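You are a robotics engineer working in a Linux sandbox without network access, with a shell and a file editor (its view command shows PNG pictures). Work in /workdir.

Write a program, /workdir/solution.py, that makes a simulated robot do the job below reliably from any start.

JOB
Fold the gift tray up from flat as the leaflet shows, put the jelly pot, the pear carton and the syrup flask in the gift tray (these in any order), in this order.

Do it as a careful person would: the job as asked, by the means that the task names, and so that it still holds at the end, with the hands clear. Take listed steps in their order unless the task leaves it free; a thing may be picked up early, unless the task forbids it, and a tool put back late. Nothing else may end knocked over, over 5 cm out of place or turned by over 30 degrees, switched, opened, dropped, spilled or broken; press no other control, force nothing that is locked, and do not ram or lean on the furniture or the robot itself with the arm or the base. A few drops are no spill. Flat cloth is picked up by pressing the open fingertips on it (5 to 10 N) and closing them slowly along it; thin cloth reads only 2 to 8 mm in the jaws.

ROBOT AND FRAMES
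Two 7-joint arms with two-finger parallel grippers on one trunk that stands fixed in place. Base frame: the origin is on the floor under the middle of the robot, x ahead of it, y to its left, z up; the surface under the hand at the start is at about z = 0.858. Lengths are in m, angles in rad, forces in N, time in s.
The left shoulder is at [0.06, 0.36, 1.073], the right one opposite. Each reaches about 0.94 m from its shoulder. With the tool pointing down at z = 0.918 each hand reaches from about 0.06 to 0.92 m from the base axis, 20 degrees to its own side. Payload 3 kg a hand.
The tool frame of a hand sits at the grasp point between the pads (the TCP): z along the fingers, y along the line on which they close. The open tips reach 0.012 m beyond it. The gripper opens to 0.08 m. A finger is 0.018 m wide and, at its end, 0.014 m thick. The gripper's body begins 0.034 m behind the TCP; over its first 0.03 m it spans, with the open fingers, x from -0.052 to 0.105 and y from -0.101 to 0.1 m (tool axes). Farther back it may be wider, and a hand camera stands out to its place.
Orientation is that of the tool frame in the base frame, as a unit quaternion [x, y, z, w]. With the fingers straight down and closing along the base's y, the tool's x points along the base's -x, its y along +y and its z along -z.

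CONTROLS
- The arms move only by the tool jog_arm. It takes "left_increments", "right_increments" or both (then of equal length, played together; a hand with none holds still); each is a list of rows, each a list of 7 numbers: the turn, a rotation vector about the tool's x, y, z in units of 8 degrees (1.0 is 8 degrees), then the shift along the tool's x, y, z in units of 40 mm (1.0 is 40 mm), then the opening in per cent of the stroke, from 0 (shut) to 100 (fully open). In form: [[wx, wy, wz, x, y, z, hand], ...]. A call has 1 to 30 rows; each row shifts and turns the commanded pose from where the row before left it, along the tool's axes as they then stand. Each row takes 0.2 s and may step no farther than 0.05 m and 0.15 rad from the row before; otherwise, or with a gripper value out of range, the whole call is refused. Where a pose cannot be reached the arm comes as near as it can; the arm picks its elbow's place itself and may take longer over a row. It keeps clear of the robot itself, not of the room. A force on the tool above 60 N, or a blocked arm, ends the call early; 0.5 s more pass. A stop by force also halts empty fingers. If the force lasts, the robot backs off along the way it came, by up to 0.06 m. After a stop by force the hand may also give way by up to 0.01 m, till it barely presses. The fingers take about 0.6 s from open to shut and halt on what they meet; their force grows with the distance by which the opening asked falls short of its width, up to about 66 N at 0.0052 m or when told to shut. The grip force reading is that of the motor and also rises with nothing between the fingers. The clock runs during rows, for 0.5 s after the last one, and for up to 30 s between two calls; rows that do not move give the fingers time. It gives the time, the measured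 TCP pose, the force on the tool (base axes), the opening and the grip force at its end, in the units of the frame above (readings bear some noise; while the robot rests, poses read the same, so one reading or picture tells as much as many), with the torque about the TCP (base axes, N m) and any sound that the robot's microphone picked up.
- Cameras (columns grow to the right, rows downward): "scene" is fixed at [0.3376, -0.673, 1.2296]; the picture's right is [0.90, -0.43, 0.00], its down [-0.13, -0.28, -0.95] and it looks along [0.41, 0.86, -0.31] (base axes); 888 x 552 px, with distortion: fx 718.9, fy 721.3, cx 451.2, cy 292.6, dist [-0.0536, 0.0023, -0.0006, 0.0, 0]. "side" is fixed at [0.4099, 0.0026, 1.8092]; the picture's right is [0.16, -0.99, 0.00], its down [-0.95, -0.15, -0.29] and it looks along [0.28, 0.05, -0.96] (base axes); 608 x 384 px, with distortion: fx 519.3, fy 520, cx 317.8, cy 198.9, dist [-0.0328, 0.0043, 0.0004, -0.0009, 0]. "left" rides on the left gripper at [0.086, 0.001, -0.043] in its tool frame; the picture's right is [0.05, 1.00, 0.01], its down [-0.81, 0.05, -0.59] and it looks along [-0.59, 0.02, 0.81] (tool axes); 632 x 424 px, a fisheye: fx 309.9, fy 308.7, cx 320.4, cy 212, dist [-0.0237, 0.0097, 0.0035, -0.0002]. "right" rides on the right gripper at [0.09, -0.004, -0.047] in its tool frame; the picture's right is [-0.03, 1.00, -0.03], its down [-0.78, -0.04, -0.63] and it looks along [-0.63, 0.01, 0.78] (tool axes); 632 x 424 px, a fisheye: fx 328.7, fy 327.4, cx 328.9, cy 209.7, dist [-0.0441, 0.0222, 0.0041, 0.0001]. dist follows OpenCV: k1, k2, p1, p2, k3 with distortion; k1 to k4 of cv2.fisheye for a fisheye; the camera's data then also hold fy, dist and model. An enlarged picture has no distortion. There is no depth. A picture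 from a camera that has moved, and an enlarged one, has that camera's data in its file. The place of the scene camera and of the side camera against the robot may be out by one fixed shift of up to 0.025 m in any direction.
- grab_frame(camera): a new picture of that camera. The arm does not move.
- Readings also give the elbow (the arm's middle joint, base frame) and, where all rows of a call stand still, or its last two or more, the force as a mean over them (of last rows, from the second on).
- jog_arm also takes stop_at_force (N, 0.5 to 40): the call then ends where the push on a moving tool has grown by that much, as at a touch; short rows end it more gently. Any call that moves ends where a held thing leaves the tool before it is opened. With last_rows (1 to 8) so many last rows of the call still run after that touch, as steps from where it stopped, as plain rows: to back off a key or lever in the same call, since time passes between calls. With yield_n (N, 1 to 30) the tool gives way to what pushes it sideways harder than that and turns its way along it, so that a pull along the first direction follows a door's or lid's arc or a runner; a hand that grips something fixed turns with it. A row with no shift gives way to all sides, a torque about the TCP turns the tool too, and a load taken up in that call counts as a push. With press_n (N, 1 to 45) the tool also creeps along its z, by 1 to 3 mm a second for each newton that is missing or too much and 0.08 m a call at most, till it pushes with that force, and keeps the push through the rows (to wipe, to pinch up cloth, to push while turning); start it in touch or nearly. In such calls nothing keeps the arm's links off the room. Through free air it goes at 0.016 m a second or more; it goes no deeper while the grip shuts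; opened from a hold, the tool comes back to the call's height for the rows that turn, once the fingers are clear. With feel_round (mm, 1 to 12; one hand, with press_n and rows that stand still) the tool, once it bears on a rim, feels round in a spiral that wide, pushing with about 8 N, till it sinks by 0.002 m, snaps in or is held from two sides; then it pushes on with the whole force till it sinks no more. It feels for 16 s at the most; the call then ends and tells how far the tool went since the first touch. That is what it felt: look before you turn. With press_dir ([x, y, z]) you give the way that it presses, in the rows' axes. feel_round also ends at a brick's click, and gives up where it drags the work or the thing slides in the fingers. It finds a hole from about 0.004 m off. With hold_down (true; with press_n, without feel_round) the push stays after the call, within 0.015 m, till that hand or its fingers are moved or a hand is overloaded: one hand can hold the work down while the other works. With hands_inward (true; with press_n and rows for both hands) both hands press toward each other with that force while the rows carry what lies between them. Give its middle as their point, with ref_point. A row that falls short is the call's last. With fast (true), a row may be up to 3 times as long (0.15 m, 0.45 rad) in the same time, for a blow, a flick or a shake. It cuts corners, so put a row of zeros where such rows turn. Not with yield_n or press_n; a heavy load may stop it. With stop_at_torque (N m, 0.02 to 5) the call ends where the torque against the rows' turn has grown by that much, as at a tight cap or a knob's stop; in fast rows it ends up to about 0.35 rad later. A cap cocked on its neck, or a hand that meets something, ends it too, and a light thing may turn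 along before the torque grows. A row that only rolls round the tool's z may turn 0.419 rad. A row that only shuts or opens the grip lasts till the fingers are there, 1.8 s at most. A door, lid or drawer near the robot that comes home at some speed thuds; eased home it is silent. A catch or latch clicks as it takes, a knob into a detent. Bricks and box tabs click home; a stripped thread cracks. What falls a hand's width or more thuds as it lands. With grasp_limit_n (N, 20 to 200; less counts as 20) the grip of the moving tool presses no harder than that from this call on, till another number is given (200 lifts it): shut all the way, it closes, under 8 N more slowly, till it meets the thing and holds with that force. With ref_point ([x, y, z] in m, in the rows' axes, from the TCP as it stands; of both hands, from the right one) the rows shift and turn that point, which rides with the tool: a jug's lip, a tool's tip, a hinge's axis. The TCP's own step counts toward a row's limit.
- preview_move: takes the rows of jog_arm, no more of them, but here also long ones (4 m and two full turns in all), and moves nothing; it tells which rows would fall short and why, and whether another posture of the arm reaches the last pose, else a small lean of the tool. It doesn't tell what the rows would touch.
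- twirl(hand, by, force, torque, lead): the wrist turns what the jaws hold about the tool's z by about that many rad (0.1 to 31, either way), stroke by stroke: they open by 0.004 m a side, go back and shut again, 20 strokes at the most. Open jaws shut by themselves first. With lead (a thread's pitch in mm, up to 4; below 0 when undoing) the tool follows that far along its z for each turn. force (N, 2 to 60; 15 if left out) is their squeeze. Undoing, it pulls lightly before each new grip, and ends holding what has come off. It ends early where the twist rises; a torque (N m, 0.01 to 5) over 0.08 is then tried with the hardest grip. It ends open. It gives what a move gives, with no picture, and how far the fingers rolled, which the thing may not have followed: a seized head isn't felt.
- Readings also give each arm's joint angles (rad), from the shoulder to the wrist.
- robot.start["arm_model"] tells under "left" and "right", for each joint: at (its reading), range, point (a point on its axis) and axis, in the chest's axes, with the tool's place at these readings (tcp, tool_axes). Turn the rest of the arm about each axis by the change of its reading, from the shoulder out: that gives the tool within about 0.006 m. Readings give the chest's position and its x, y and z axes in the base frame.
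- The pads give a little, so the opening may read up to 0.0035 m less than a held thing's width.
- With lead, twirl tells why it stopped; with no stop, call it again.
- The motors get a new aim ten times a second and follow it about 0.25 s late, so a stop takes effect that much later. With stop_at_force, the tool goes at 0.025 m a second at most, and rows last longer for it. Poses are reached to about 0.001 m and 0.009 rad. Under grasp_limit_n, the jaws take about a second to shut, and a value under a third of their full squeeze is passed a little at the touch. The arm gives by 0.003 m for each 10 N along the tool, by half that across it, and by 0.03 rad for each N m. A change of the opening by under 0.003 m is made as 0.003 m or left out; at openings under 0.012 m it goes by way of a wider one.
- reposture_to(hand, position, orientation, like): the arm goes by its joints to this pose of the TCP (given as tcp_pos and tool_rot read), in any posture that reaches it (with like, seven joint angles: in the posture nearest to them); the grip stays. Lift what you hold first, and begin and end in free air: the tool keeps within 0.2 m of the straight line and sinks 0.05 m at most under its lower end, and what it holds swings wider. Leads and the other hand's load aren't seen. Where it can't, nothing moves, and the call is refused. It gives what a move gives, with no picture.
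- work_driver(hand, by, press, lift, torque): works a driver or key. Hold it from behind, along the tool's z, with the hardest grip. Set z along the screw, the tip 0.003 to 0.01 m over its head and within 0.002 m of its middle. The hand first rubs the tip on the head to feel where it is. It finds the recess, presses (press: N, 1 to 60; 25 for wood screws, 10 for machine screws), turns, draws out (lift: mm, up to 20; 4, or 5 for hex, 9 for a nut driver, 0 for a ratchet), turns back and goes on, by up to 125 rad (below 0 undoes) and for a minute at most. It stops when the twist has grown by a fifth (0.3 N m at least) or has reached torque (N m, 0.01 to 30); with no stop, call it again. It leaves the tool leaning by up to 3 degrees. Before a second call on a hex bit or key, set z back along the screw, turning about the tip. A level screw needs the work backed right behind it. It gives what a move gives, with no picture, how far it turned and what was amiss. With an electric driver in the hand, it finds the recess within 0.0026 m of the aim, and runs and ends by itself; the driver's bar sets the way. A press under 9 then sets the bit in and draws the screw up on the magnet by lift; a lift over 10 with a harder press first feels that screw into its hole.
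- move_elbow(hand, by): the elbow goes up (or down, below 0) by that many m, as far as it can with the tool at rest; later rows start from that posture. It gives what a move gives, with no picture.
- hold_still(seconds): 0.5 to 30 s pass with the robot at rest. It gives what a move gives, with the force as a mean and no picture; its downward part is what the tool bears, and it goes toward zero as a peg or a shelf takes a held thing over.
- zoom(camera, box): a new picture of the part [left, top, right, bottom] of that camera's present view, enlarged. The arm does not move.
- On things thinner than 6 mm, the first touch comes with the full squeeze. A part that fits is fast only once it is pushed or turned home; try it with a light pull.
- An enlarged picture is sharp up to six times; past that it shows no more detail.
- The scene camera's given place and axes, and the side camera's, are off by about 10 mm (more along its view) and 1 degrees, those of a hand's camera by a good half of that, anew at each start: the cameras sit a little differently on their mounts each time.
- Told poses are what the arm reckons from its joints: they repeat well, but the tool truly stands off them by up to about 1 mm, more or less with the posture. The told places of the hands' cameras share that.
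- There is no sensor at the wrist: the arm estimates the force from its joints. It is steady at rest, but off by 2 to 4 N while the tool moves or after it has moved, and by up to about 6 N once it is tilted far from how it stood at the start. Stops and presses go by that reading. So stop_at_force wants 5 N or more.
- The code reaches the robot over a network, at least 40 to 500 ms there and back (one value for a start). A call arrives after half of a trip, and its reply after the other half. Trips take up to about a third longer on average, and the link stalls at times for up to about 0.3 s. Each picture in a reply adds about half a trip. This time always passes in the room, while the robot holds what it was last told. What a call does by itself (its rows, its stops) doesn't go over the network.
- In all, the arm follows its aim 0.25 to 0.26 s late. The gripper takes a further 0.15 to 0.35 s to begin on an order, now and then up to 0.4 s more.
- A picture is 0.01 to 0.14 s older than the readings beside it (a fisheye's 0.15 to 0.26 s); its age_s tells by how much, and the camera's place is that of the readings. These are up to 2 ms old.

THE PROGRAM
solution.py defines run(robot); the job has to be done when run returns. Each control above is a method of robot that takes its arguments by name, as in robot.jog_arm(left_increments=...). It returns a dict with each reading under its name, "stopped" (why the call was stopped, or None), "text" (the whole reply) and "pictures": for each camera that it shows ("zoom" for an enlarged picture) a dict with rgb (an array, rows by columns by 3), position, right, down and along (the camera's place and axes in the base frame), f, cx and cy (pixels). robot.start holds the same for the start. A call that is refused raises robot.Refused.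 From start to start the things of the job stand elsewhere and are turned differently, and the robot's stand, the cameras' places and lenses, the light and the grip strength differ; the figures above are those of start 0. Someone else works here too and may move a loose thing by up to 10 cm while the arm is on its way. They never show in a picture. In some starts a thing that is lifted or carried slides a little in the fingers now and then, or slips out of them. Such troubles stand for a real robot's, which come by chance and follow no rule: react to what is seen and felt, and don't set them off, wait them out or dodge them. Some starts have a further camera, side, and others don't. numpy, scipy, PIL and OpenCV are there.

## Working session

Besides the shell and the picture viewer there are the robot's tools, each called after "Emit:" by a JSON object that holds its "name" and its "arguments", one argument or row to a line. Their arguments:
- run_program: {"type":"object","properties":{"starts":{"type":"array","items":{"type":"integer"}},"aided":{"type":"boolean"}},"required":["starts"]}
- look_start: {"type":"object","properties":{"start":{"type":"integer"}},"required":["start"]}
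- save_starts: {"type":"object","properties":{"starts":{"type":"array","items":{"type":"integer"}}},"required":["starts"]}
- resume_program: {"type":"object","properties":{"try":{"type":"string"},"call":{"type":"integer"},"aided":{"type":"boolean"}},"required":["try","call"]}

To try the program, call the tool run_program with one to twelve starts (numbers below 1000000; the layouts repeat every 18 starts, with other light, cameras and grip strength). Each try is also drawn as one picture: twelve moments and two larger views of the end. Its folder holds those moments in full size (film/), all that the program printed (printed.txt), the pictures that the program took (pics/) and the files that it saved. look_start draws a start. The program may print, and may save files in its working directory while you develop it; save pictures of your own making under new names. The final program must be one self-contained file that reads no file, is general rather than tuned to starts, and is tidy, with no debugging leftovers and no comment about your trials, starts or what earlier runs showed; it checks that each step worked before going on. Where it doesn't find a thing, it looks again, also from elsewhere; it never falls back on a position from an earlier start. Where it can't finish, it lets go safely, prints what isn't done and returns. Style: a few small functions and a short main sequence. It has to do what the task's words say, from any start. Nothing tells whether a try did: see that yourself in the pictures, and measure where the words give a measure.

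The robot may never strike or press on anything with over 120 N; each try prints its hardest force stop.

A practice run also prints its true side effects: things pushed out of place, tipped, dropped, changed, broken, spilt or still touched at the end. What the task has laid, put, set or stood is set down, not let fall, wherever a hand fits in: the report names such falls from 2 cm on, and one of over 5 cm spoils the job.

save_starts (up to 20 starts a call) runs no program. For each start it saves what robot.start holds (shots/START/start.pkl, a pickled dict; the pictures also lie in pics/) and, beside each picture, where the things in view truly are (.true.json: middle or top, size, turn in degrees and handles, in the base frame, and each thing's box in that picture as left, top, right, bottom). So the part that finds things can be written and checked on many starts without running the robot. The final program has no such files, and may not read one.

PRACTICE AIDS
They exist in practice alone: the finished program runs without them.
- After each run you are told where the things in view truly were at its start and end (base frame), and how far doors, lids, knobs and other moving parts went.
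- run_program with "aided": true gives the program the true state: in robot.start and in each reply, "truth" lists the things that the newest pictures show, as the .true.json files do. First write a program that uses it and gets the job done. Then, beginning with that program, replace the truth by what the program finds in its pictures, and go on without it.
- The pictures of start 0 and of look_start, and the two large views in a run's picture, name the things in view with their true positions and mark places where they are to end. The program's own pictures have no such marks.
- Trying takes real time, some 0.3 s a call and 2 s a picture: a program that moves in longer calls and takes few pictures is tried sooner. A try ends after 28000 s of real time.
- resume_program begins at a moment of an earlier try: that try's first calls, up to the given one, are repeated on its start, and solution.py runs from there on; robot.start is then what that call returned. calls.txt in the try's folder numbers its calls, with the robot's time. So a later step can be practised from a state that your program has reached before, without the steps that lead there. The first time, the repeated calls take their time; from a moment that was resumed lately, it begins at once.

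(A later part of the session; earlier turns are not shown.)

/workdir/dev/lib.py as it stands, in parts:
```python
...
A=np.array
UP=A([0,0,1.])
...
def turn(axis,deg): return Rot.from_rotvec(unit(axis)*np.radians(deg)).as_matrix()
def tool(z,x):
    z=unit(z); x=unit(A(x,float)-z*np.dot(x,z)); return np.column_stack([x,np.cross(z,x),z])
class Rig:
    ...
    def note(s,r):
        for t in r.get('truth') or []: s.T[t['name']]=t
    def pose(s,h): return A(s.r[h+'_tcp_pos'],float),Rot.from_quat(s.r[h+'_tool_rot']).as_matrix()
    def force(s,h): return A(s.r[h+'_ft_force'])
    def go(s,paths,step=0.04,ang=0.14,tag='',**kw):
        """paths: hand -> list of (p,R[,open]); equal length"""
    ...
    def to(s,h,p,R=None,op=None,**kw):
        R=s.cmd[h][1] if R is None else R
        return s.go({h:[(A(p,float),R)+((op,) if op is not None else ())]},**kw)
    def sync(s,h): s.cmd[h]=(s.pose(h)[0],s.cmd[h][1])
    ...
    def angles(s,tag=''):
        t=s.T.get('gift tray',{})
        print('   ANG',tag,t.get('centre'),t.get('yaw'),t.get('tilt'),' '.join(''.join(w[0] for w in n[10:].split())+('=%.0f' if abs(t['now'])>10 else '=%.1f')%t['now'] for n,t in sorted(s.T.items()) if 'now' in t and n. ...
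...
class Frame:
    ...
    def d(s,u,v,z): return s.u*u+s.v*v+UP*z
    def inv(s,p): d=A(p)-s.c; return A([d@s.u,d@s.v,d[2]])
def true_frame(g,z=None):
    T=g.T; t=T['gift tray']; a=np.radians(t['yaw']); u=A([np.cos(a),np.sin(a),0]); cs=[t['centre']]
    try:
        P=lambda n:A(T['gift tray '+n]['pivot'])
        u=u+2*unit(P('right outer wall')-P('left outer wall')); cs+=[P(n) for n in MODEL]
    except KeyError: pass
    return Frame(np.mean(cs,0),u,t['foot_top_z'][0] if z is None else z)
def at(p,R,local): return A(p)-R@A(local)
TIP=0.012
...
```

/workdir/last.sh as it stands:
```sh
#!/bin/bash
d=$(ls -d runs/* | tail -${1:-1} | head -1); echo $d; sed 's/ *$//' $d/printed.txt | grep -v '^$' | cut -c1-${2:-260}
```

Emit:
{"name": "run_program", "arguments": {
  "starts": [8],
  "aided": true
}}

```text
start 8: the program ran to its end; ended at 223 s after 48 calls; force stops 0; side effects: gift tray is still touched; picture: runs/016_start8/film.png
truly, at the start (base frame, m): gift tray middle [0.597, 0.071, 0.866], turned 116.0 degrees; jelly pot middle [0.644, -0.24, 0.912], turned -103.0 degrees; gift tray inside top [0.593, 0.069, 0.867], turned 116.0 degrees; pear carton middle [0.558, -0.201, 0.921], turned 34.0 degrees; syrup flask middle [0.484, -0.155, 0.941], turned -6.0 degrees; hazelnut cup middle [0.523, -0.353, 0.902], turned -110.0 degrees; gift tray right back ear middle [0.456, 0.157, 0.866], turned to 0.0 degrees (shut 90.0, open 0.0); gift tray right outer wall middle [0.537, 0.195, 0.866], turned to 0.0 degrees (shut 90.0, open 0.0); gift tray right wall top middle [0.525, 0.219, 0.866], turned to 0.0 degrees (shut 90.0, open 0.0); gift tray back wall middle [0.515, 0.032, 0.866], turned to 0.0 degrees (shut 90.0, open 0.0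); gift tray right inner wall middle [0.513, 0.244, 0.866], turned to 0.0 degrees (shut 90.0, open 0.0); gift tray right board middle [0.562, -0.196, 0.871], turned 65.0 degrees; gift tray right front ear middle [0.617, 0.235, 0.866], turned to 0.0 degrees (shut 90.0, open 0.0); gift tray front wall middle [0.679, 0.11, 0.866], turned to 0.0 degrees (shut 90.0, open 0.0); gift tray left back ear middle [0.577, -0.093, 0.866], turned to 0.0 degrees (shut 90.0, open 0.0); gift tray left outer wall middle [0.657, -0.053, 0.866], turned to 0.0 degrees (shut 90.0, open 0.0)
truly, at the end (base frame, m): gift tray middle [0.599, 0.071, 0.866], turned 116.0 degrees; jelly pot middle [0.644, -0.24, 0.912], turned -103.0 degrees; gift tray inside top [0.595, 0.069, 0.867], turned 116.0 degrees; pear carton middle [0.558, -0.201, 0.921], turned 34.0 degrees; syrup flask middle [0.484, -0.155, 0.941], turned -6.0 degrees; gift tray right inner wall middle [0.515, 0.243, 0.868], turned to 1.3 degrees (shut 90.0, open 0.0); gift tray left outer wall middle [0.659, -0.052, 0.866], turned to 0.0 degrees (shut 90.0, open 0.0); gift tray right wall top middle [0.526, 0.219, 0.867], turned to 1.2 degrees (shut 90.0, open 0.0); gift tray left wall top middle [0.671, -0.077, 0.866], turned to -0.0 degrees (shut 90.0, open 0.0); gift tray right outer wall middle [0.538, 0.195, 0.866], turned to 0.6 degrees (shut 90.0, open 0.0); gift tray left front ear middle [0.74, -0.015, 0.866], turned to 0.0 degrees (shut 90.0, open 0.0); gift tray left back ear middle [0.58, -0.093, 0.866], turned to 0.0 degrees (shut 90.0, open 0.0); gift tray left inner wall middle [0.683, -0.101, 0.866], turned to -0.0 degrees (shut 90.0, open 0.0); gift tray front wall middle [0.68, 0.111, 0.866], turned to 0.0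 degrees (shut 90.0, open 0.0); gift tray back wall middle [0.517, 0.031, 0.866], turned to 0.0 degrees (shut 90.0, open 0.0); gift tray right front ear middle [0.618, 0.236, 0.866], turned to -0.0 degrees (shut 90.0, open 0.0)
truly, parts that move: gift tray right back ear turns from 90 (shut) to 0 (open) degrees: 0 at the start, 0 to 0 on the way, -0 at the end; gift tray right outer wall turns from 90 (shut) to 0 (open) degrees: 0 at the start, 0 to 0.6 on the way, 0.6 at the end; gift tray right wall top turns from 90 (shut) to 0 (open) degrees: 0 at the start, 0 to 1.3 on the way, 1.2 at the end; gift tray back wall turns from 90 (shut) to 0 (open) degrees: 0 at the start, 0 to 0 on the way, 0 at the end; gift tray right inner wall turns from 90 (shut) to 0 (open) degrees: 0 at the start, 0 to 1.4 on the way, 1.3 at the end; gift tray right front ear turns from 90 (shut) to 0 (open) degrees: 0 at the start, 0 to 0 on the way, -0 at the end; gift tray front wall turns from 90 (shut) to 0 (open) degrees: 0 at the start, 0 to 0 on the way, 0 at the end; gift tray left back ear turns from 90 (shut) to 0 (open) degrees: 0 at the start, 0 to 0 on the way, 0 at the end
                                                                                                                                                                                                                                                                                                                                                                                                                                                                                                                                                                                                                                                                                                                                                                                                                                                                                                                                                                                                                                                                                                                                                                                                                                                            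                                                                                                                                                                                                                                                                                                                                                                                                                                                                                                                                                                                                                                                                                                                                                                                                                                                                                                                                                                                                                                                                                                                                                                                                                                                                                                                                      .
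```

```bash
cd /workdir; ./last.sh
```

```text
runs/016_start8
ear
   ANG 30 [159.1 -89.7  30.8] [ 1.   0.5 -0.5] [0.597, 0.071, 0.866] 116.0 0
   ANG 45 [141.8 -89.5  32. ] [0.6 0.9 0.4] [0.597, 0.071, 0.866] 116.0 0
   ANG free [180.6 -89.7  11.3] [ 0.9 -0.4  2.5] [0.597, 0.071, 0.866] 116.0 0
   ANG 5s [180.6 -89.7  11.3] [ 0.9 -0.4  2.5] [0.597, 0.071, 0.866] 116.0 0
   ANG 60 [133.1 -89.7  39.7] [0.4 0.7 0.7] [0.598, 0.071, 0.866] 116.0 0
   ANG free [180.2 -89.7  11. ] [ 0.7 -0.8  1. ] [0.598, 0.071, 0.866] 116.0 0
   ANG 5s [180.2 -89.7  11. ] [ 0.7 -0.8  1. ] [0.598, 0.071, 0.866] 116.0 0
   ANG 90 [111.9 -90.1  45.5] [ 1.6 -0.5  1.4] [0.598, 0.071, 0.866] 116.0 0
   ANG free [181.3 -90.   10.9] [-0.8 -0.6  2.6] [0.598, 0.071, 0.866] 116.0 0
   ANG 5s [181.3 -90.   10.9] [-0.8 -0.6  2.6] [0.598, 0.071, 0.866] 116.0 0
   ANG 110 [ 96.4 -89.8  43.8] [-1.4  1.1  2.4] [0.598, 0.071, 0.866] 116.0 0
   ANG free [181.7 -90.   11.9] [-0.3  0.1  1.7] [0.598, 0.071, 0.866] 116.0 0
   ANG 5s [181.7 -90.   11.9] [-0.3  0.1  1.7] [0.598, 0.071, 0.866] 116.0 0
   ANG 130 [ 82.7 -89.7  36.2] [-0.7  1.   2.3] [0.598, 0.071, 0.866] 116.0 0
   ANG free [181.3 -89.6  12. ] [ 0.9 -1.1  2.2] [0.598, 0.071, 0.866] 116.0 0
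   ANG 5s [181.3 -89.6  12. ] [ 0.9 -1.1  2.2] [0.598, 0.071, 0.866] 116.0 0
   ANG 30s [181.3 -89.6  12. ] [ 0.9 -1.1  2.2] [0.598, 0.071, 0.866] 116.0 0
end
   ANG 30 [198.8  -0.2  52. ] [0.5 1.5 1.5] [0.598, 0.071, 0.866] 116.0 0 riw=1.4 rwt=1.3
   ANG 45 [146.5   0.1  32.4] [0.2 1.1 2.2] [0.598, 0.071, 0.866] 116.0 0 riw=1.4 rwt=1.3
   ANG free [224.6  -0.5  18.6] [ 0.3 -0.4  1.8] [0.598, 0.071, 0.866] 116.0 0 riw=1.4 rwt=1.3
   ANG 5s [224.6  -0.5  18.6] [ 0.3 -0.4  1.8] [0.598, 0.071, 0.866] 116.0 0 riw=1.4 rwt=1.3
   ANG 60 [136.8  -0.   39.6] [-1.1  1.9  1. ] [0.599, 0.071, 0.866] 116.0 0 riw=1.4 rwt=1.3
   ANG free [224.8  -0.   19.3] [ 0.2 -0.3  2. ] [0.599, 0.071, 0.866] 116.0 0 riw=1.4 rwt=1.3
   ANG 5s [224.8  -0.   19.3] [ 0.2 -0.3  2. ] [0.599, 0.071, 0.866] 116.0 0 riw=1.4 rwt=1.3
   ANG 90 [113.3   0.3  45.6] [-0.4  1.3  0.8] [0.599, 0.071, 0.866] 116.0 0 riw=1.4 rwt=1.3
   ANG free [223.8   0.6  19.2] [ 0.9 -1.9  0.2] [0.599, 0.071, 0.866] 116.0 0 riw=1.4 rwt=1.3
   ANG 5s [223.8   0.6  19.2] [ 0.9 -1.9  0.2] [0.599, 0.071, 0.866] 116.0 0 riw=1.4 rwt=1.3
   ANG 110 [97.4  0.8 43.8] [-1.3  1.   1.8] [0.599, 0.071, 0.866] 116.0 0 riw=1.4 rwt=1.3
   ANG free [223.6   0.8  19. ] [-0.4 -0.6  0.8] [0.599, 0.071, 0.866] 116.0 0 riw=1.4 rwt=1.3
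   ANG 5s [223.6   0.8  19. ] [-0.4 -0.6  0.8] [0.599, 0.071, 0.866] 116.0 0 riw=1.4 rwt=1.3
   ANG 130 [83.2  1.  36. ] [-1.   0.6  1.4] [0.599, 0.071, 0.866] 116.0 0 riw=1.4 rwt=1.3
   ANG free [223.4   0.9  19. ] [ 0.5 -1.2  1.2] [0.599, 0.071, 0.866] 116.0 0 riw=1.4 rwt=1.3
   ANG 5s [223.4   0.9  19. ] [ 0.5 -1.2  1.2] [0.599, 0.071, 0.866] 116.0 0 riw=1.4 rwt=1.3
   ANG 30s [223.4   0.9  19. ] [ 0.5 -1.2  1.2] [0.599, 0.071, 0.866] 116.0 0 riw=1.3 rwt=1.2
                                                                                                                                                                                                                                                                    
```

```bash
cd /workdir; cat > dev/e7.py <<'E'
def main(g,robot):
    g.note(robot.hold_still(seconds=0.5))
    g.F=F=true_frame(g); g.quiet=True
    RL=tool(-UP,-F.v); RR=tool(F.d(.6,0,-1),F.u)
    g.go({'left':[(F(.2,0,.15),RL,50)],'right':[(F(-0.085,0,.25),RR,100)]})
    F.c[2]=z0=.8646
    g.to('right',F(-.085,0,.03)); g.sync('right')
    g.to('right',F(-.085,0,.003+TIP+.003-.014),step=.005)
    loc=[0,.02,TIP]
    def show(t):
        p,R=g.pose('left'); g.angles(f"{t} {(F.inv(p+R@A(loc))*1000).round(1)} {g.force('left')}")
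    for name,V,r,hu in (('ear',-.085,.061,.110),('end',0,.1025,.113)):
        print(name); g.F=F=true_frame(g,z0)
        def P(a,pin,rot=0,rr=r):
            R=turn(F.v,-5+rot)@RL
            return at(F(hu+rr*np.cos(np.radians(a))-pin,V,.0018+rr*np.sin(np.radians(a))),R,loc),R
        g.to('left',g.cmd['left'][0]+[0,0,.08])
        g.to('left',P(0,-.015)[0]+[0,0,.1],P(0,0)[1],50)
        g.to('left',P(0,-.015)[0]+[0,0,.02]); g.sync('left')
        g.to('left',*P(0,-.015),step=.004)
        g.to('left',*P(0,.004),step=.004); show(0)
        g.go({'left':[P(a,.004-a*.00005) for a in (4,8,12,16,20,25,30,35,40)]},step=.004); show(40)
        g.to('left',g.cmd['left'][0]+F.u*.03); show('free')
        g.to('left',g.cmd['left'][0]+F.u*.04+UP*.02,None,0)
        g.to('left',F(hu+r+.03,V,.03),tool(-UP,F.u))
        def Q(a,rr=.045):
            R=turn(F.v,-min(40,max(0,a-60)))@tool(-UP,-F.u) if 0 else tool(-UP,F.u)
            return at(F(hu+rr*np.cos(np.radians(a)),V,.0018+rr*np.sin(np.radians(a))),R,[-.009,0,TIP]),R
        g.to('left',*Q(2,r+.01),step=.01)
        for a in (60,90,110,130):
            g.go({'left':[Q(b) for b in range(20,a+1,10)]},step=.01); show(a)
            g.go({'left':[Q(b) for b in range(a,19,-10)]+[Q(2,r+.01)]},step=.02); show('free')
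        g.note(robot.hold_still(seconds=30)); show('30s')
E
cat dev/lib.py dev/e7.py > solution.py
```

```text
(no output)
```

Emit:
{"name": "run_program", "arguments": {
  "starts": [8],
  "aided": true
}}

```text
start 8: the program ran to its end; ended at 163 s after 42 calls; force stops 0; side effects: gift tray is still touched; picture: runs/017_start8/film.png
truly, at the start (base frame, m): gift tray middle [0.597, 0.071, 0.866], turned 116.0 degrees; jelly pot middle [0.644, -0.24, 0.912], turned -103.0 degrees; gift tray inside top [0.593, 0.069, 0.867], turned 116.0 degrees; pear carton middle [0.558, -0.201, 0.921], turned 34.0 degrees; syrup flask middle [0.484, -0.155, 0.941], turned -6.0 degrees; hazelnut cup middle [0.523, -0.353, 0.902], turned -110.0 degrees; gift tray right back ear middle [0.456, 0.157, 0.866], turned to 0.0 degrees (shut 90.0, open 0.0); gift tray right outer wall middle [0.537, 0.195, 0.866], turned to 0.0 degrees (shut 90.0, open 0.0); gift tray right wall top middle [0.525, 0.219, 0.866], turned to 0.0 degrees (shut 90.0, open 0.0); gift tray back wall middle [0.515, 0.032, 0.866], turned to 0.0 degrees (shut 90.0, open 0.0); gift tray right inner wall middle [0.513, 0.244, 0.866], turned to 0.0 degrees (shut 90.0, open 0.0); gift tray right board middle [0.562, -0.196, 0.871], turned 65.0 degrees; gift tray right front ear middle [0.617, 0.235, 0.866], turned to 0.0 degrees (shut 90.0, open 0.0); gift tray front wall middle [0.679, 0.11, 0.866], turned to 0.0 degrees (shut 90.0, open 0.0); gift tray left back ear middle [0.577, -0.093, 0.866], turned to 0.0 degrees (shut 90.0, open 0.0); gift tray left outer wall middle [0.657, -0.053, 0.866], turned to 0.0 degrees (shut 90.0, open 0.0)
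truly, at the end (base frame, m): gift tray middle [0.602, 0.068, 0.866], turned 117.0 degrees; jelly pot middle [0.644, -0.24, 0.912], turned -103.0 degrees; gift tray inside top [0.598, 0.066, 0.867], turned 117.0 degrees; pear carton middle [0.558, -0.201, 0.921], turned 34.0 degrees; syrup flask middle [0.484, -0.155, 0.941], turned -6.0 degrees; gift tray right inner wall middle [0.516, 0.239, 0.866], turned to 0.2 degrees (shut 90.0, open 0.0); gift tray left outer wall middle [0.663, -0.055, 0.866], turned to 0.0 degrees (shut 90.0, open 0.0); gift tray right wall top middle [0.528, 0.215, 0.866], turned to 0.0 degrees (shut 90.0, open 0.0); gift tray left wall top middle [0.675, -0.08, 0.866], turned to -0.0 degrees (shut 90.0, open 0.0); gift tray right outer wall middle [0.54, 0.191, 0.866], turned to -0.0 degrees (shut 90.0, open 0.0); gift tray left back ear middle [0.584, -0.097, 0.866], turned to 0.0 degrees (shut 90.0, open 0.0); gift tray left front ear middle [0.744, -0.017, 0.866], turned to 0.0 degrees (shut 90.0, open 0.0); gift tray left inner wall middle [0.687, -0.104, 0.866], turned to -0.0 degrees (shut 90.0, open 0.0); gift tray back wall middle [0.521, 0.027, 0.866], turned to 0.2 degrees (shut 90.0, open 0.0); gift tray front wall middle [0.683, 0.108, 0.866], turned to 0.0 degrees (shut 90.0, open 0.0); gift tray right front ear middle [0.619, 0.232, 0.866], turned to 0.0 degrees (shut 90.0, open 0.0)
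truly, parts that move: gift tray right back ear turns from 90 (shut) to 0 (open) degrees: 0 at the start, 0 to 124.5 on the way, 62.9 at the end; gift tray right outer wall turns from 90 (shut) to 0 (open) degrees: 0 at the start, 0 to 0.2 on the way, -0 at the end; gift tray right wall top turns from 90 (shut) to 0 (open) degrees: 0 at the start, 0 to 0 on the way, 0 at the end; gift tray back wall turns from 90 (shut) to 0 (open) degrees: 0 at the start, 0 to 0.2 on the way, 0.2 at the end; gift tray right inner wall turns from 90 (shut) to 0 (open) degrees: 0 at the start, 0 to 0.2 on the way, 0.2 at the end; gift tray right front ear turns from 90 (shut) to 0 (open) degrees: 0 at the start, 0 to 0 on the way, 0 at the end; gift tray front wall turns from 90 (shut) to 0 (open) degrees: 0 at the start, 0 to 0 on the way, 0 at the end; gift tray left back ear turns from 90 (shut) to 0 (open) degrees: 0 at the start, 0 to 0 on the way, 0 at the end
                                                                                                                                                                                                                                                                                                                                                                                                                                                                                                                                                                                                                                                                                                                                                                                                                                                                                                                                                                                                                                                                                                                                                                                                                                                                                                                                                                                                                                                                                            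                                                                                                                                                                                                                                                                                                                                                                                                                                                                                                                                                                                                                                                                                                                                                                                                                                                                                                                                                                                                                                                                                                      .
```

```bash
cd /workdir; ./last.sh
```

```text
runs/017_start8
ear
   ANG 0 [170.4 -84.7   1.2] [-3.1 11.2  4.7] [0.597, 0.071, 0.866] 116.0 0
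   ANG 40 [155.7 -85.3  41.1] [-2.3  6.3  3.5] [0.598, 0.071, 0.866] 116.0 0 rbe=40
   ANG free [184.6 -85.3  40.4] [ 0.7 -0.4  0.9] [0.598, 0.071, 0.866] 116.0 0 rbe=15
   ANG 60 [141.5 -65.5  41.2] [-0.9  2.2  2.7] [0.602, 0.066, 0.866] 117.0 0 rbe=62
   ANG free [189.3 -65.3   4.5] [0.2 0.1 0.8] [0.602, 0.066, 0.866] 117.0 0 rbe=29
   ANG 90 [118.9 -65.2  47.1] [-0.2  1.5  1.3] [0.602, 0.066, 0.866] 117.0 0 rbe=84
   ANG free [188.8 -65.1   4.9] [ 0.6 -1.8  2. ] [0.602, 0.066, 0.866] 117.0 0 rbe=32
   ANG 110 [103.3 -65.   43.7] [0.7 3.4 1.8] [0.602, 0.066, 0.866] 117.0 0 rbe=102
   ANG free [189.1 -64.8   4.2] [0.9 0.2 1.8] [0.602, 0.066, 0.866] 117.0 0 rbe=51
   ANG 130 [ 89.  -64.9  36. ] [-1.4  1.8  2.6] [0.602, 0.066, 0.866] 117.0 0 rbe=124
   ANG free [189.  -64.8   3.6] [0.5 0.3 2.5] [0.602, 0.066, 0.866] 117.0 0 rbe=63
   ANG 30s [189.  -64.8   3.6] [0.5 0.3 2.5] [0.602, 0.067, 0.866] 117.0 0 rbe=63
end
   ANG 0 [213.   -0.2   1.7] [-2.8  6.5  1.4] [0.602, 0.067, 0.866] 117.0 0 rbe=63
   ANG 40 [189.5  -0.4  68.1] [-0.6  1.5  0.5] [0.602, 0.067, 0.866] 117.0 0 rbe=63
   ANG free [219.9  -1.2  68.1] [ 1.2 -1.1  1.1] [0.602, 0.067, 0.866] 117.0 0 rbe=63
   ANG 60 [143.9  19.7  41.2] [-0.3  1.  -0.2] [0.602, 0.067, 0.866] 117.0 0 rbe=63
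   ANG free [234.5  19.2   5.6] [ 0.5 -0.2  1.4] [0.602, 0.067, 0.866] 117.0 0 rbe=63
   ANG 90 [121.   19.2  46.9] [0.8 2.  0.1] [0.602, 0.067, 0.866] 117.0 0 rbe=63
   ANG free [233.5  19.4   5.9] [0.9 0.3 1.2] [0.602, 0.067, 0.866] 117.0 0 rbe=63
   ANG 110 [105.3  20.   43.6] [0.1 1.5 1.6] [0.602, 0.067, 0.866] 117.0 0 rbe=63
   ANG free [233.5  19.4   5.1] [ 0.1 -0.3  3.2] [0.602, 0.067, 0.866] 117.0 0 rbe=63
   ANG 130 [91.3 19.8 35.6] [-0.7  1.4  2.7] [0.602, 0.067, 0.866] 117.0 0 rbe=63
   ANG free [232.8  19.6   4.7] [ 2.2 -0.4  0.4] [0.602, 0.068, 0.866] 117.0 0 rbe=63
   ANG 30s [232.8  19.6   4.7] [ 2.2 -0.4  0.4] [0.602, 0.068, 0.866] 117.0 0 rbe=63
                                                                                                                                                                                                                                                                    
```

```bash
cd /workdir; cat > dev/e8.py <<'E'
def main(g,robot):
    g.note(robot.hold_still(seconds=0.5))
    g.F=F=true_frame(g); g.quiet=True
    RL=tool(-UP,-F.v); RR=tool(F.d(.6,0,-1),F.u)
    g.go({'left':[(F(.2,0,.15),RL,50)],'right':[(F(-0.1,0,.25),RR,100)]})
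    F.c[2]=z0=.8646
    g.to('right',F(-.1,0,.03)); g.sync('right')
    g.to('right',F(-.1,0,.003+TIP+.003-.014),step=.005)
    loc=[0,.02,TIP]
    def show(t):
        p,R=g.pose('left'); g.angles(f"{t} {(F.inv(p+R@A(loc))*1000).round(1)} {g.force('left')}")
    for name,V,r,hu in (('ear',-.09,.061,.110),):
        def P(a,pin,rot=0,rr=r):
            R=turn(F.v,-5+rot)@RL
            return at(F(hu+rr*np.cos(np.radians(a))-pin,V,.0018+rr*np.sin(np.radians(a))),R,loc),R
        g.to('left',P(0,-.015)[0]+[0,0,.1],P(0,0)[1],50)
        g.to('left',P(0,-.015)[0]+[0,0,.02]); g.sync('left')
        g.to('left',*P(0,-.015),step=.004)
        g.to('left',*P(0,.004),step=.004); show(0)
        g.go({'left':[P(a,.004-a*.00005) for a in (4,8,12,16,20,25,30,35,40,45,50)]},step=.004); show(40)
        g.to('left',g.cmd['left'][0]+F.u*.03); show('free')
        g.to('left',g.cmd['left'][0]+F.u*.04+UP*.02,None,0)
        R=tool(-UP,F.u); loc=[-.009,0,TIP]
        Q=lambda du,z:(at(F(hu+du,V,z),R,loc),R)
        g.to('left',*Q(.08,.03)); g.to('left',*Q(.08,.008),step=.01)
        for du,z,t in ((.0015,.03,0),(.0015,.03,0),(.0015,.03,5),(.0015,.03,30),(.0015,.03,30),(-.02,.025,0),(-.03,.02,0),(-.04,.018,0),(-.045,.013,0),(-.045,.013,20)):
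            g.go({'left':[Q(.04,.012),Q(.0015,.03),Q(du,z)]},step=.008); show((du,z,t))
            if t: g.note(robot.hold_still(seconds=t))
            g.go({'left':[Q(.0015,.025),Q(.04,.008),Q(.08,.008)]},step=.015); show('free')
        g.note(robot.hold_still(seconds=30)); show('30s')
        g.note(robot.hold_still(seconds=30)); show('60s')
E
cat dev/lib.py dev/e8.py > solution.py
```

```text
(no output)
```

Emit:
{"name": "run_program", "arguments": {
  "starts": [8],
  "aided": true
}}

```text
start 8: the program ran to its end; ended at 239 s after 39 calls; force stops 0; side effects: gift tray is still touched; picture: runs/018_start8/film.png
truly, at the start (base frame, m): gift tray middle [0.597, 0.071, 0.866], turned 116.0 degrees; jelly pot middle [0.644, -0.24, 0.912], turned -103.0 degrees; gift tray inside top [0.593, 0.069, 0.867], turned 116.0 degrees; pear carton middle [0.558, -0.201, 0.921], turned 34.0 degrees; syrup flask middle [0.484, -0.155, 0.941], turned -6.0 degrees; hazelnut cup middle [0.523, -0.353, 0.902], turned -110.0 degrees; gift tray right back ear middle [0.456, 0.157, 0.866], turned to 0.0 degrees (shut 90.0, open 0.0); gift tray right outer wall middle [0.537, 0.195, 0.866], turned to 0.0 degrees (shut 90.0, open 0.0); gift tray right wall top middle [0.525, 0.219, 0.866], turned to 0.0 degrees (shut 90.0, open 0.0); gift tray back wall middle [0.515, 0.032, 0.866], turned to 0.0 degrees (shut 90.0, open 0.0); gift tray right inner wall middle [0.513, 0.244, 0.866], turned to 0.0 degrees (shut 90.0, open 0.0); gift tray right board middle [0.562, -0.196, 0.871], turned 65.0 degrees; gift tray right front ear middle [0.617, 0.235, 0.866], turned to 0.0 degrees (shut 90.0, open 0.0); gift tray front wall middle [0.679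, 0.11, 0.866], turned to 0.0 degrees (shut 90.0, open 0.0); gift tray left back ear middle [0.577, -0.093, 0.866], turned to 0.0 degrees (shut 90.0, open 0.0); gift tray left outer wall middle [0.657, -0.053, 0.866], turned to 0.0 degrees (shut 90.0, open 0.0)
truly, at the end (base frame, m): gift tray middle [0.6, 0.063, 0.866], turned 119.0 degrees; jelly pot middle [0.644, -0.24, 0.912], turned -103.0 degrees; gift tray inside top [0.596, 0.061, 0.867], turned 119.0 degrees; pear carton middle [0.558, -0.201, 0.921], turned 34.0 degrees; syrup flask middle [0.484, -0.155, 0.941], turned -6.0 degrees; gift tray left outer wall middle [0.667, -0.057, 0.866], turned to 0.0 degrees (shut 90.0, open 0.0); gift tray left wall top middle [0.681, -0.081, 0.866], turned to -0.0 degrees (shut 90.0, open 0.0); gift tray right back ear middle [0.454, 0.14, 0.869], turned to 6.2 degrees (shut 90.0, open 0.0); gift tray right inner wall middle [0.506, 0.23, 0.866], turned to -0.0 degrees (shut 90.0, open 0.0); gift tray right wall top middle [0.519, 0.206, 0.866], turned to -0.0 degrees (shut 90.0, open 0.0); gift tray left inner wall middle [0.694, -0.104, 0.866], turned to -0.0 degrees (shut 90.0, open 0.0); gift tray left back ear middle [0.59, -0.102, 0.866], turned to 0.0 degrees (shut 90.0, open 0.0); gift tray left front ear middle [0.746, -0.015, 0.866], turned to 0.0 degrees (shut 90.0, open 0.0); gift tray right outer wall middle [0.533, 0.183, 0.866], turned to 0.1 degrees (shut 90.0, open 0.0); gift tray back wall middle [0.521, 0.018, 0.866], turned to 0.0 degrees (shut 90.0, open 0.0); gift tray front wall middle [0.679, 0.107, 0.866], turned to 0.0 degrees (shut 90.0, open 0.0)
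truly, parts that move: gift tray right back ear turns from 90 (shut) to 0 (open) degrees: 0 at the start, 0 to 10.1 on the way, 6.2 at the end; gift tray right outer wall turns from 90 (shut) to 0 (open) degrees: 0 at the start, 0 to 0.2 on the way, 0.1 at the end; gift tray right wall top turns from 90 (shut) to 0 (open) degrees: 0 at the start, 0 to 0 on the way, -0 at the end; gift tray back wall turns from 90 (shut) to 0 (open) degrees: 0 at the start, 0 to 0 on the way, 0 at the end; gift tray right inner wall turns from 90 (shut) to 0 (open) degrees: 0 at the start, 0 to 0 on the way, -0 at the end; gift tray right front ear turns from 90 (shut) to 0 (open) degrees: 0 at the start, 0 to 0 on the way, 0 at the end; gift tray front wall turns from 90 (shut) to 0 (open) degrees: 0 at the start, 0 to 0.1 on the way, 0 at the end; gift tray left back ear turns from 90 (shut) to 0 (open) degrees: 0 at the start, 0 to 0 on the way, 0 at the end
                                                                                                                                                                                                                                                                                                                                                                                                                                                                                                                                                                                                                                                                                                                                                                                                                                                                                                                                                                                                                                                                                                                                                                                                                                                                                                                                                                                                                                                                                                 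                                                                                                                                                                                                                                                                                                                                                                                                                                                                                                                                                                                                                                                                                                                                                                                                                                                                                                                                                                                                                                                                                                 .
```

```bash
cd /workdir; ./last.sh
```

```text
runs/018_start8
   ANG 0 [169.9 -89.5   1.6] [-6.8  9.   2.5] [0.597, 0.071, 0.866] 116.0 0
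   ANG 40 [147.3 -89.4  49.2] [ 0.5  0.7 -0.5] [0.597, 0.071, 0.866] 116.0 0 rbe=7.7
   ANG free [177.2 -89.6  48.4] [ 2.1 -1.2  1.1] [0.597, 0.071, 0.866] 116.0 0 rbe=7.7
   ANG (0.0015, 0.03, 0) [111.6 -89.4  30.7] [0.2 0.5 0.6] [0.601, 0.058, 0.866] 120.0 0 rbe=10
   ANG free [189.5 -89.6   9.1] [ 0.4 -1.4  0.5] [0.601, 0.058, 0.866] 120.0 0 rbe=6.2
   ANG (0.0015, 0.03, 0) [111.1 -89.8  30.6] [-0.6  0.9 -0.3] [0.601, 0.059, 0.866] 120.0 0 rbe=6.2
   ANG free [189.4 -89.    9.3] [ 0.4 -2.6  1.1] [0.601, 0.059, 0.866] 120.0 0 rbe=6.3
   ANG (0.0015, 0.03, 5) [110.7 -89.4  31.6] [1.  2.6 0.6] [0.601, 0.059, 0.866] 120.0 0 rbe=6.3
   ANG free [189.1 -89.1   9.3] [ 0.4 -0.7  1.3] [0.601, 0.059, 0.866] 119.0 0 rbe=6.3
   ANG (0.0015, 0.03, 30) [110.2 -89.6  31.3] [ 0.   1.1 -0.1] [0.601, 0.059, 0.866] 119.0 0 rbe=6.3
   ANG free [188.9 -89.6   9. ] [0.7 0.  0.9] [0.601, 0.06, 0.866] 119.0 0 rbe=6.2
   ANG (0.0015, 0.03, 30) [110.4 -89.5  30.9] [-1.6  0.7  0.4] [0.601, 0.061, 0.866] 119.0 0 rbe=6.2
   ANG free [188.7 -89.3   8.9] [0.3 0.  2.3] [0.601, 0.061, 0.866] 119.0 0 rbe=6.2
   ANG (-0.02, 0.025, 0) [ 88.5 -89.3  26. ] [-0.9  1.6  1.5] [0.601, 0.061, 0.866] 119.0 0 rbe=6.2
   ANG free [188.2 -90.    9.2] [ 0.4 -0.2  1.7] [0.601, 0.061, 0.866] 119.0 0 rbe=6.3
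   ANG (-0.03, 0.02, 0) [ 77.8 -90.3  21.1] [0.7 2.1 0.4] [0.601, 0.061, 0.866] 119.0 0 rbe=6.3
   ANG free [187.8 -89.2   9.8] [0.6 0.2 0.2] [0.601, 0.062, 0.866] 119.0 0 rbe=6.2
   ANG (-0.04, 0.018, 0) [ 67.7 -89.8  19. ] [0.7 1.6 1.6] [0.601, 0.062, 0.866] 119.0 0 rbe=6.2
   ANG free [187.6 -89.7   9.7] [ 1.3 -1.   1.7] [0.601, 0.062, 0.866] 119.0 0 rbe=6.2
   ANG (-0.045, 0.013, 0) [ 62.5 -89.4  14.9] [-0.6  1.6  1.5] [0.601, 0.062, 0.866] 119.0 0 rbe=6.2
   ANG free [187.5 -88.9   9.9] [-0.9 -0.5  0.8] [0.601, 0.062, 0.866] 119.0 0 rbe=6.2
   ANG (-0.045, 0.013, 20) [ 62.5 -89.2  15.4] [-0.9  2.2  0.1] [0.6, 0.062, 0.866] 119.0 0 rbe=6.2
   ANG free [187.  -90.   10.1] [-0.6 -0.7  0.1] [0.6, 0.062, 0.866] 119.0 0 rbe=6.2
   ANG 30s [187.  -90.   10.1] [-0.6 -0.7  0.1] [0.6, 0.062, 0.866] 119.0 0 rbe=6.2
   ANG 60s [187.  -90.   10.1] [-0.6 -0.7  0.1] [0.6, 0.063, 0.866] 119.0 0 rbe=6.2
                                                                                                                                                                                                                                                                    
```

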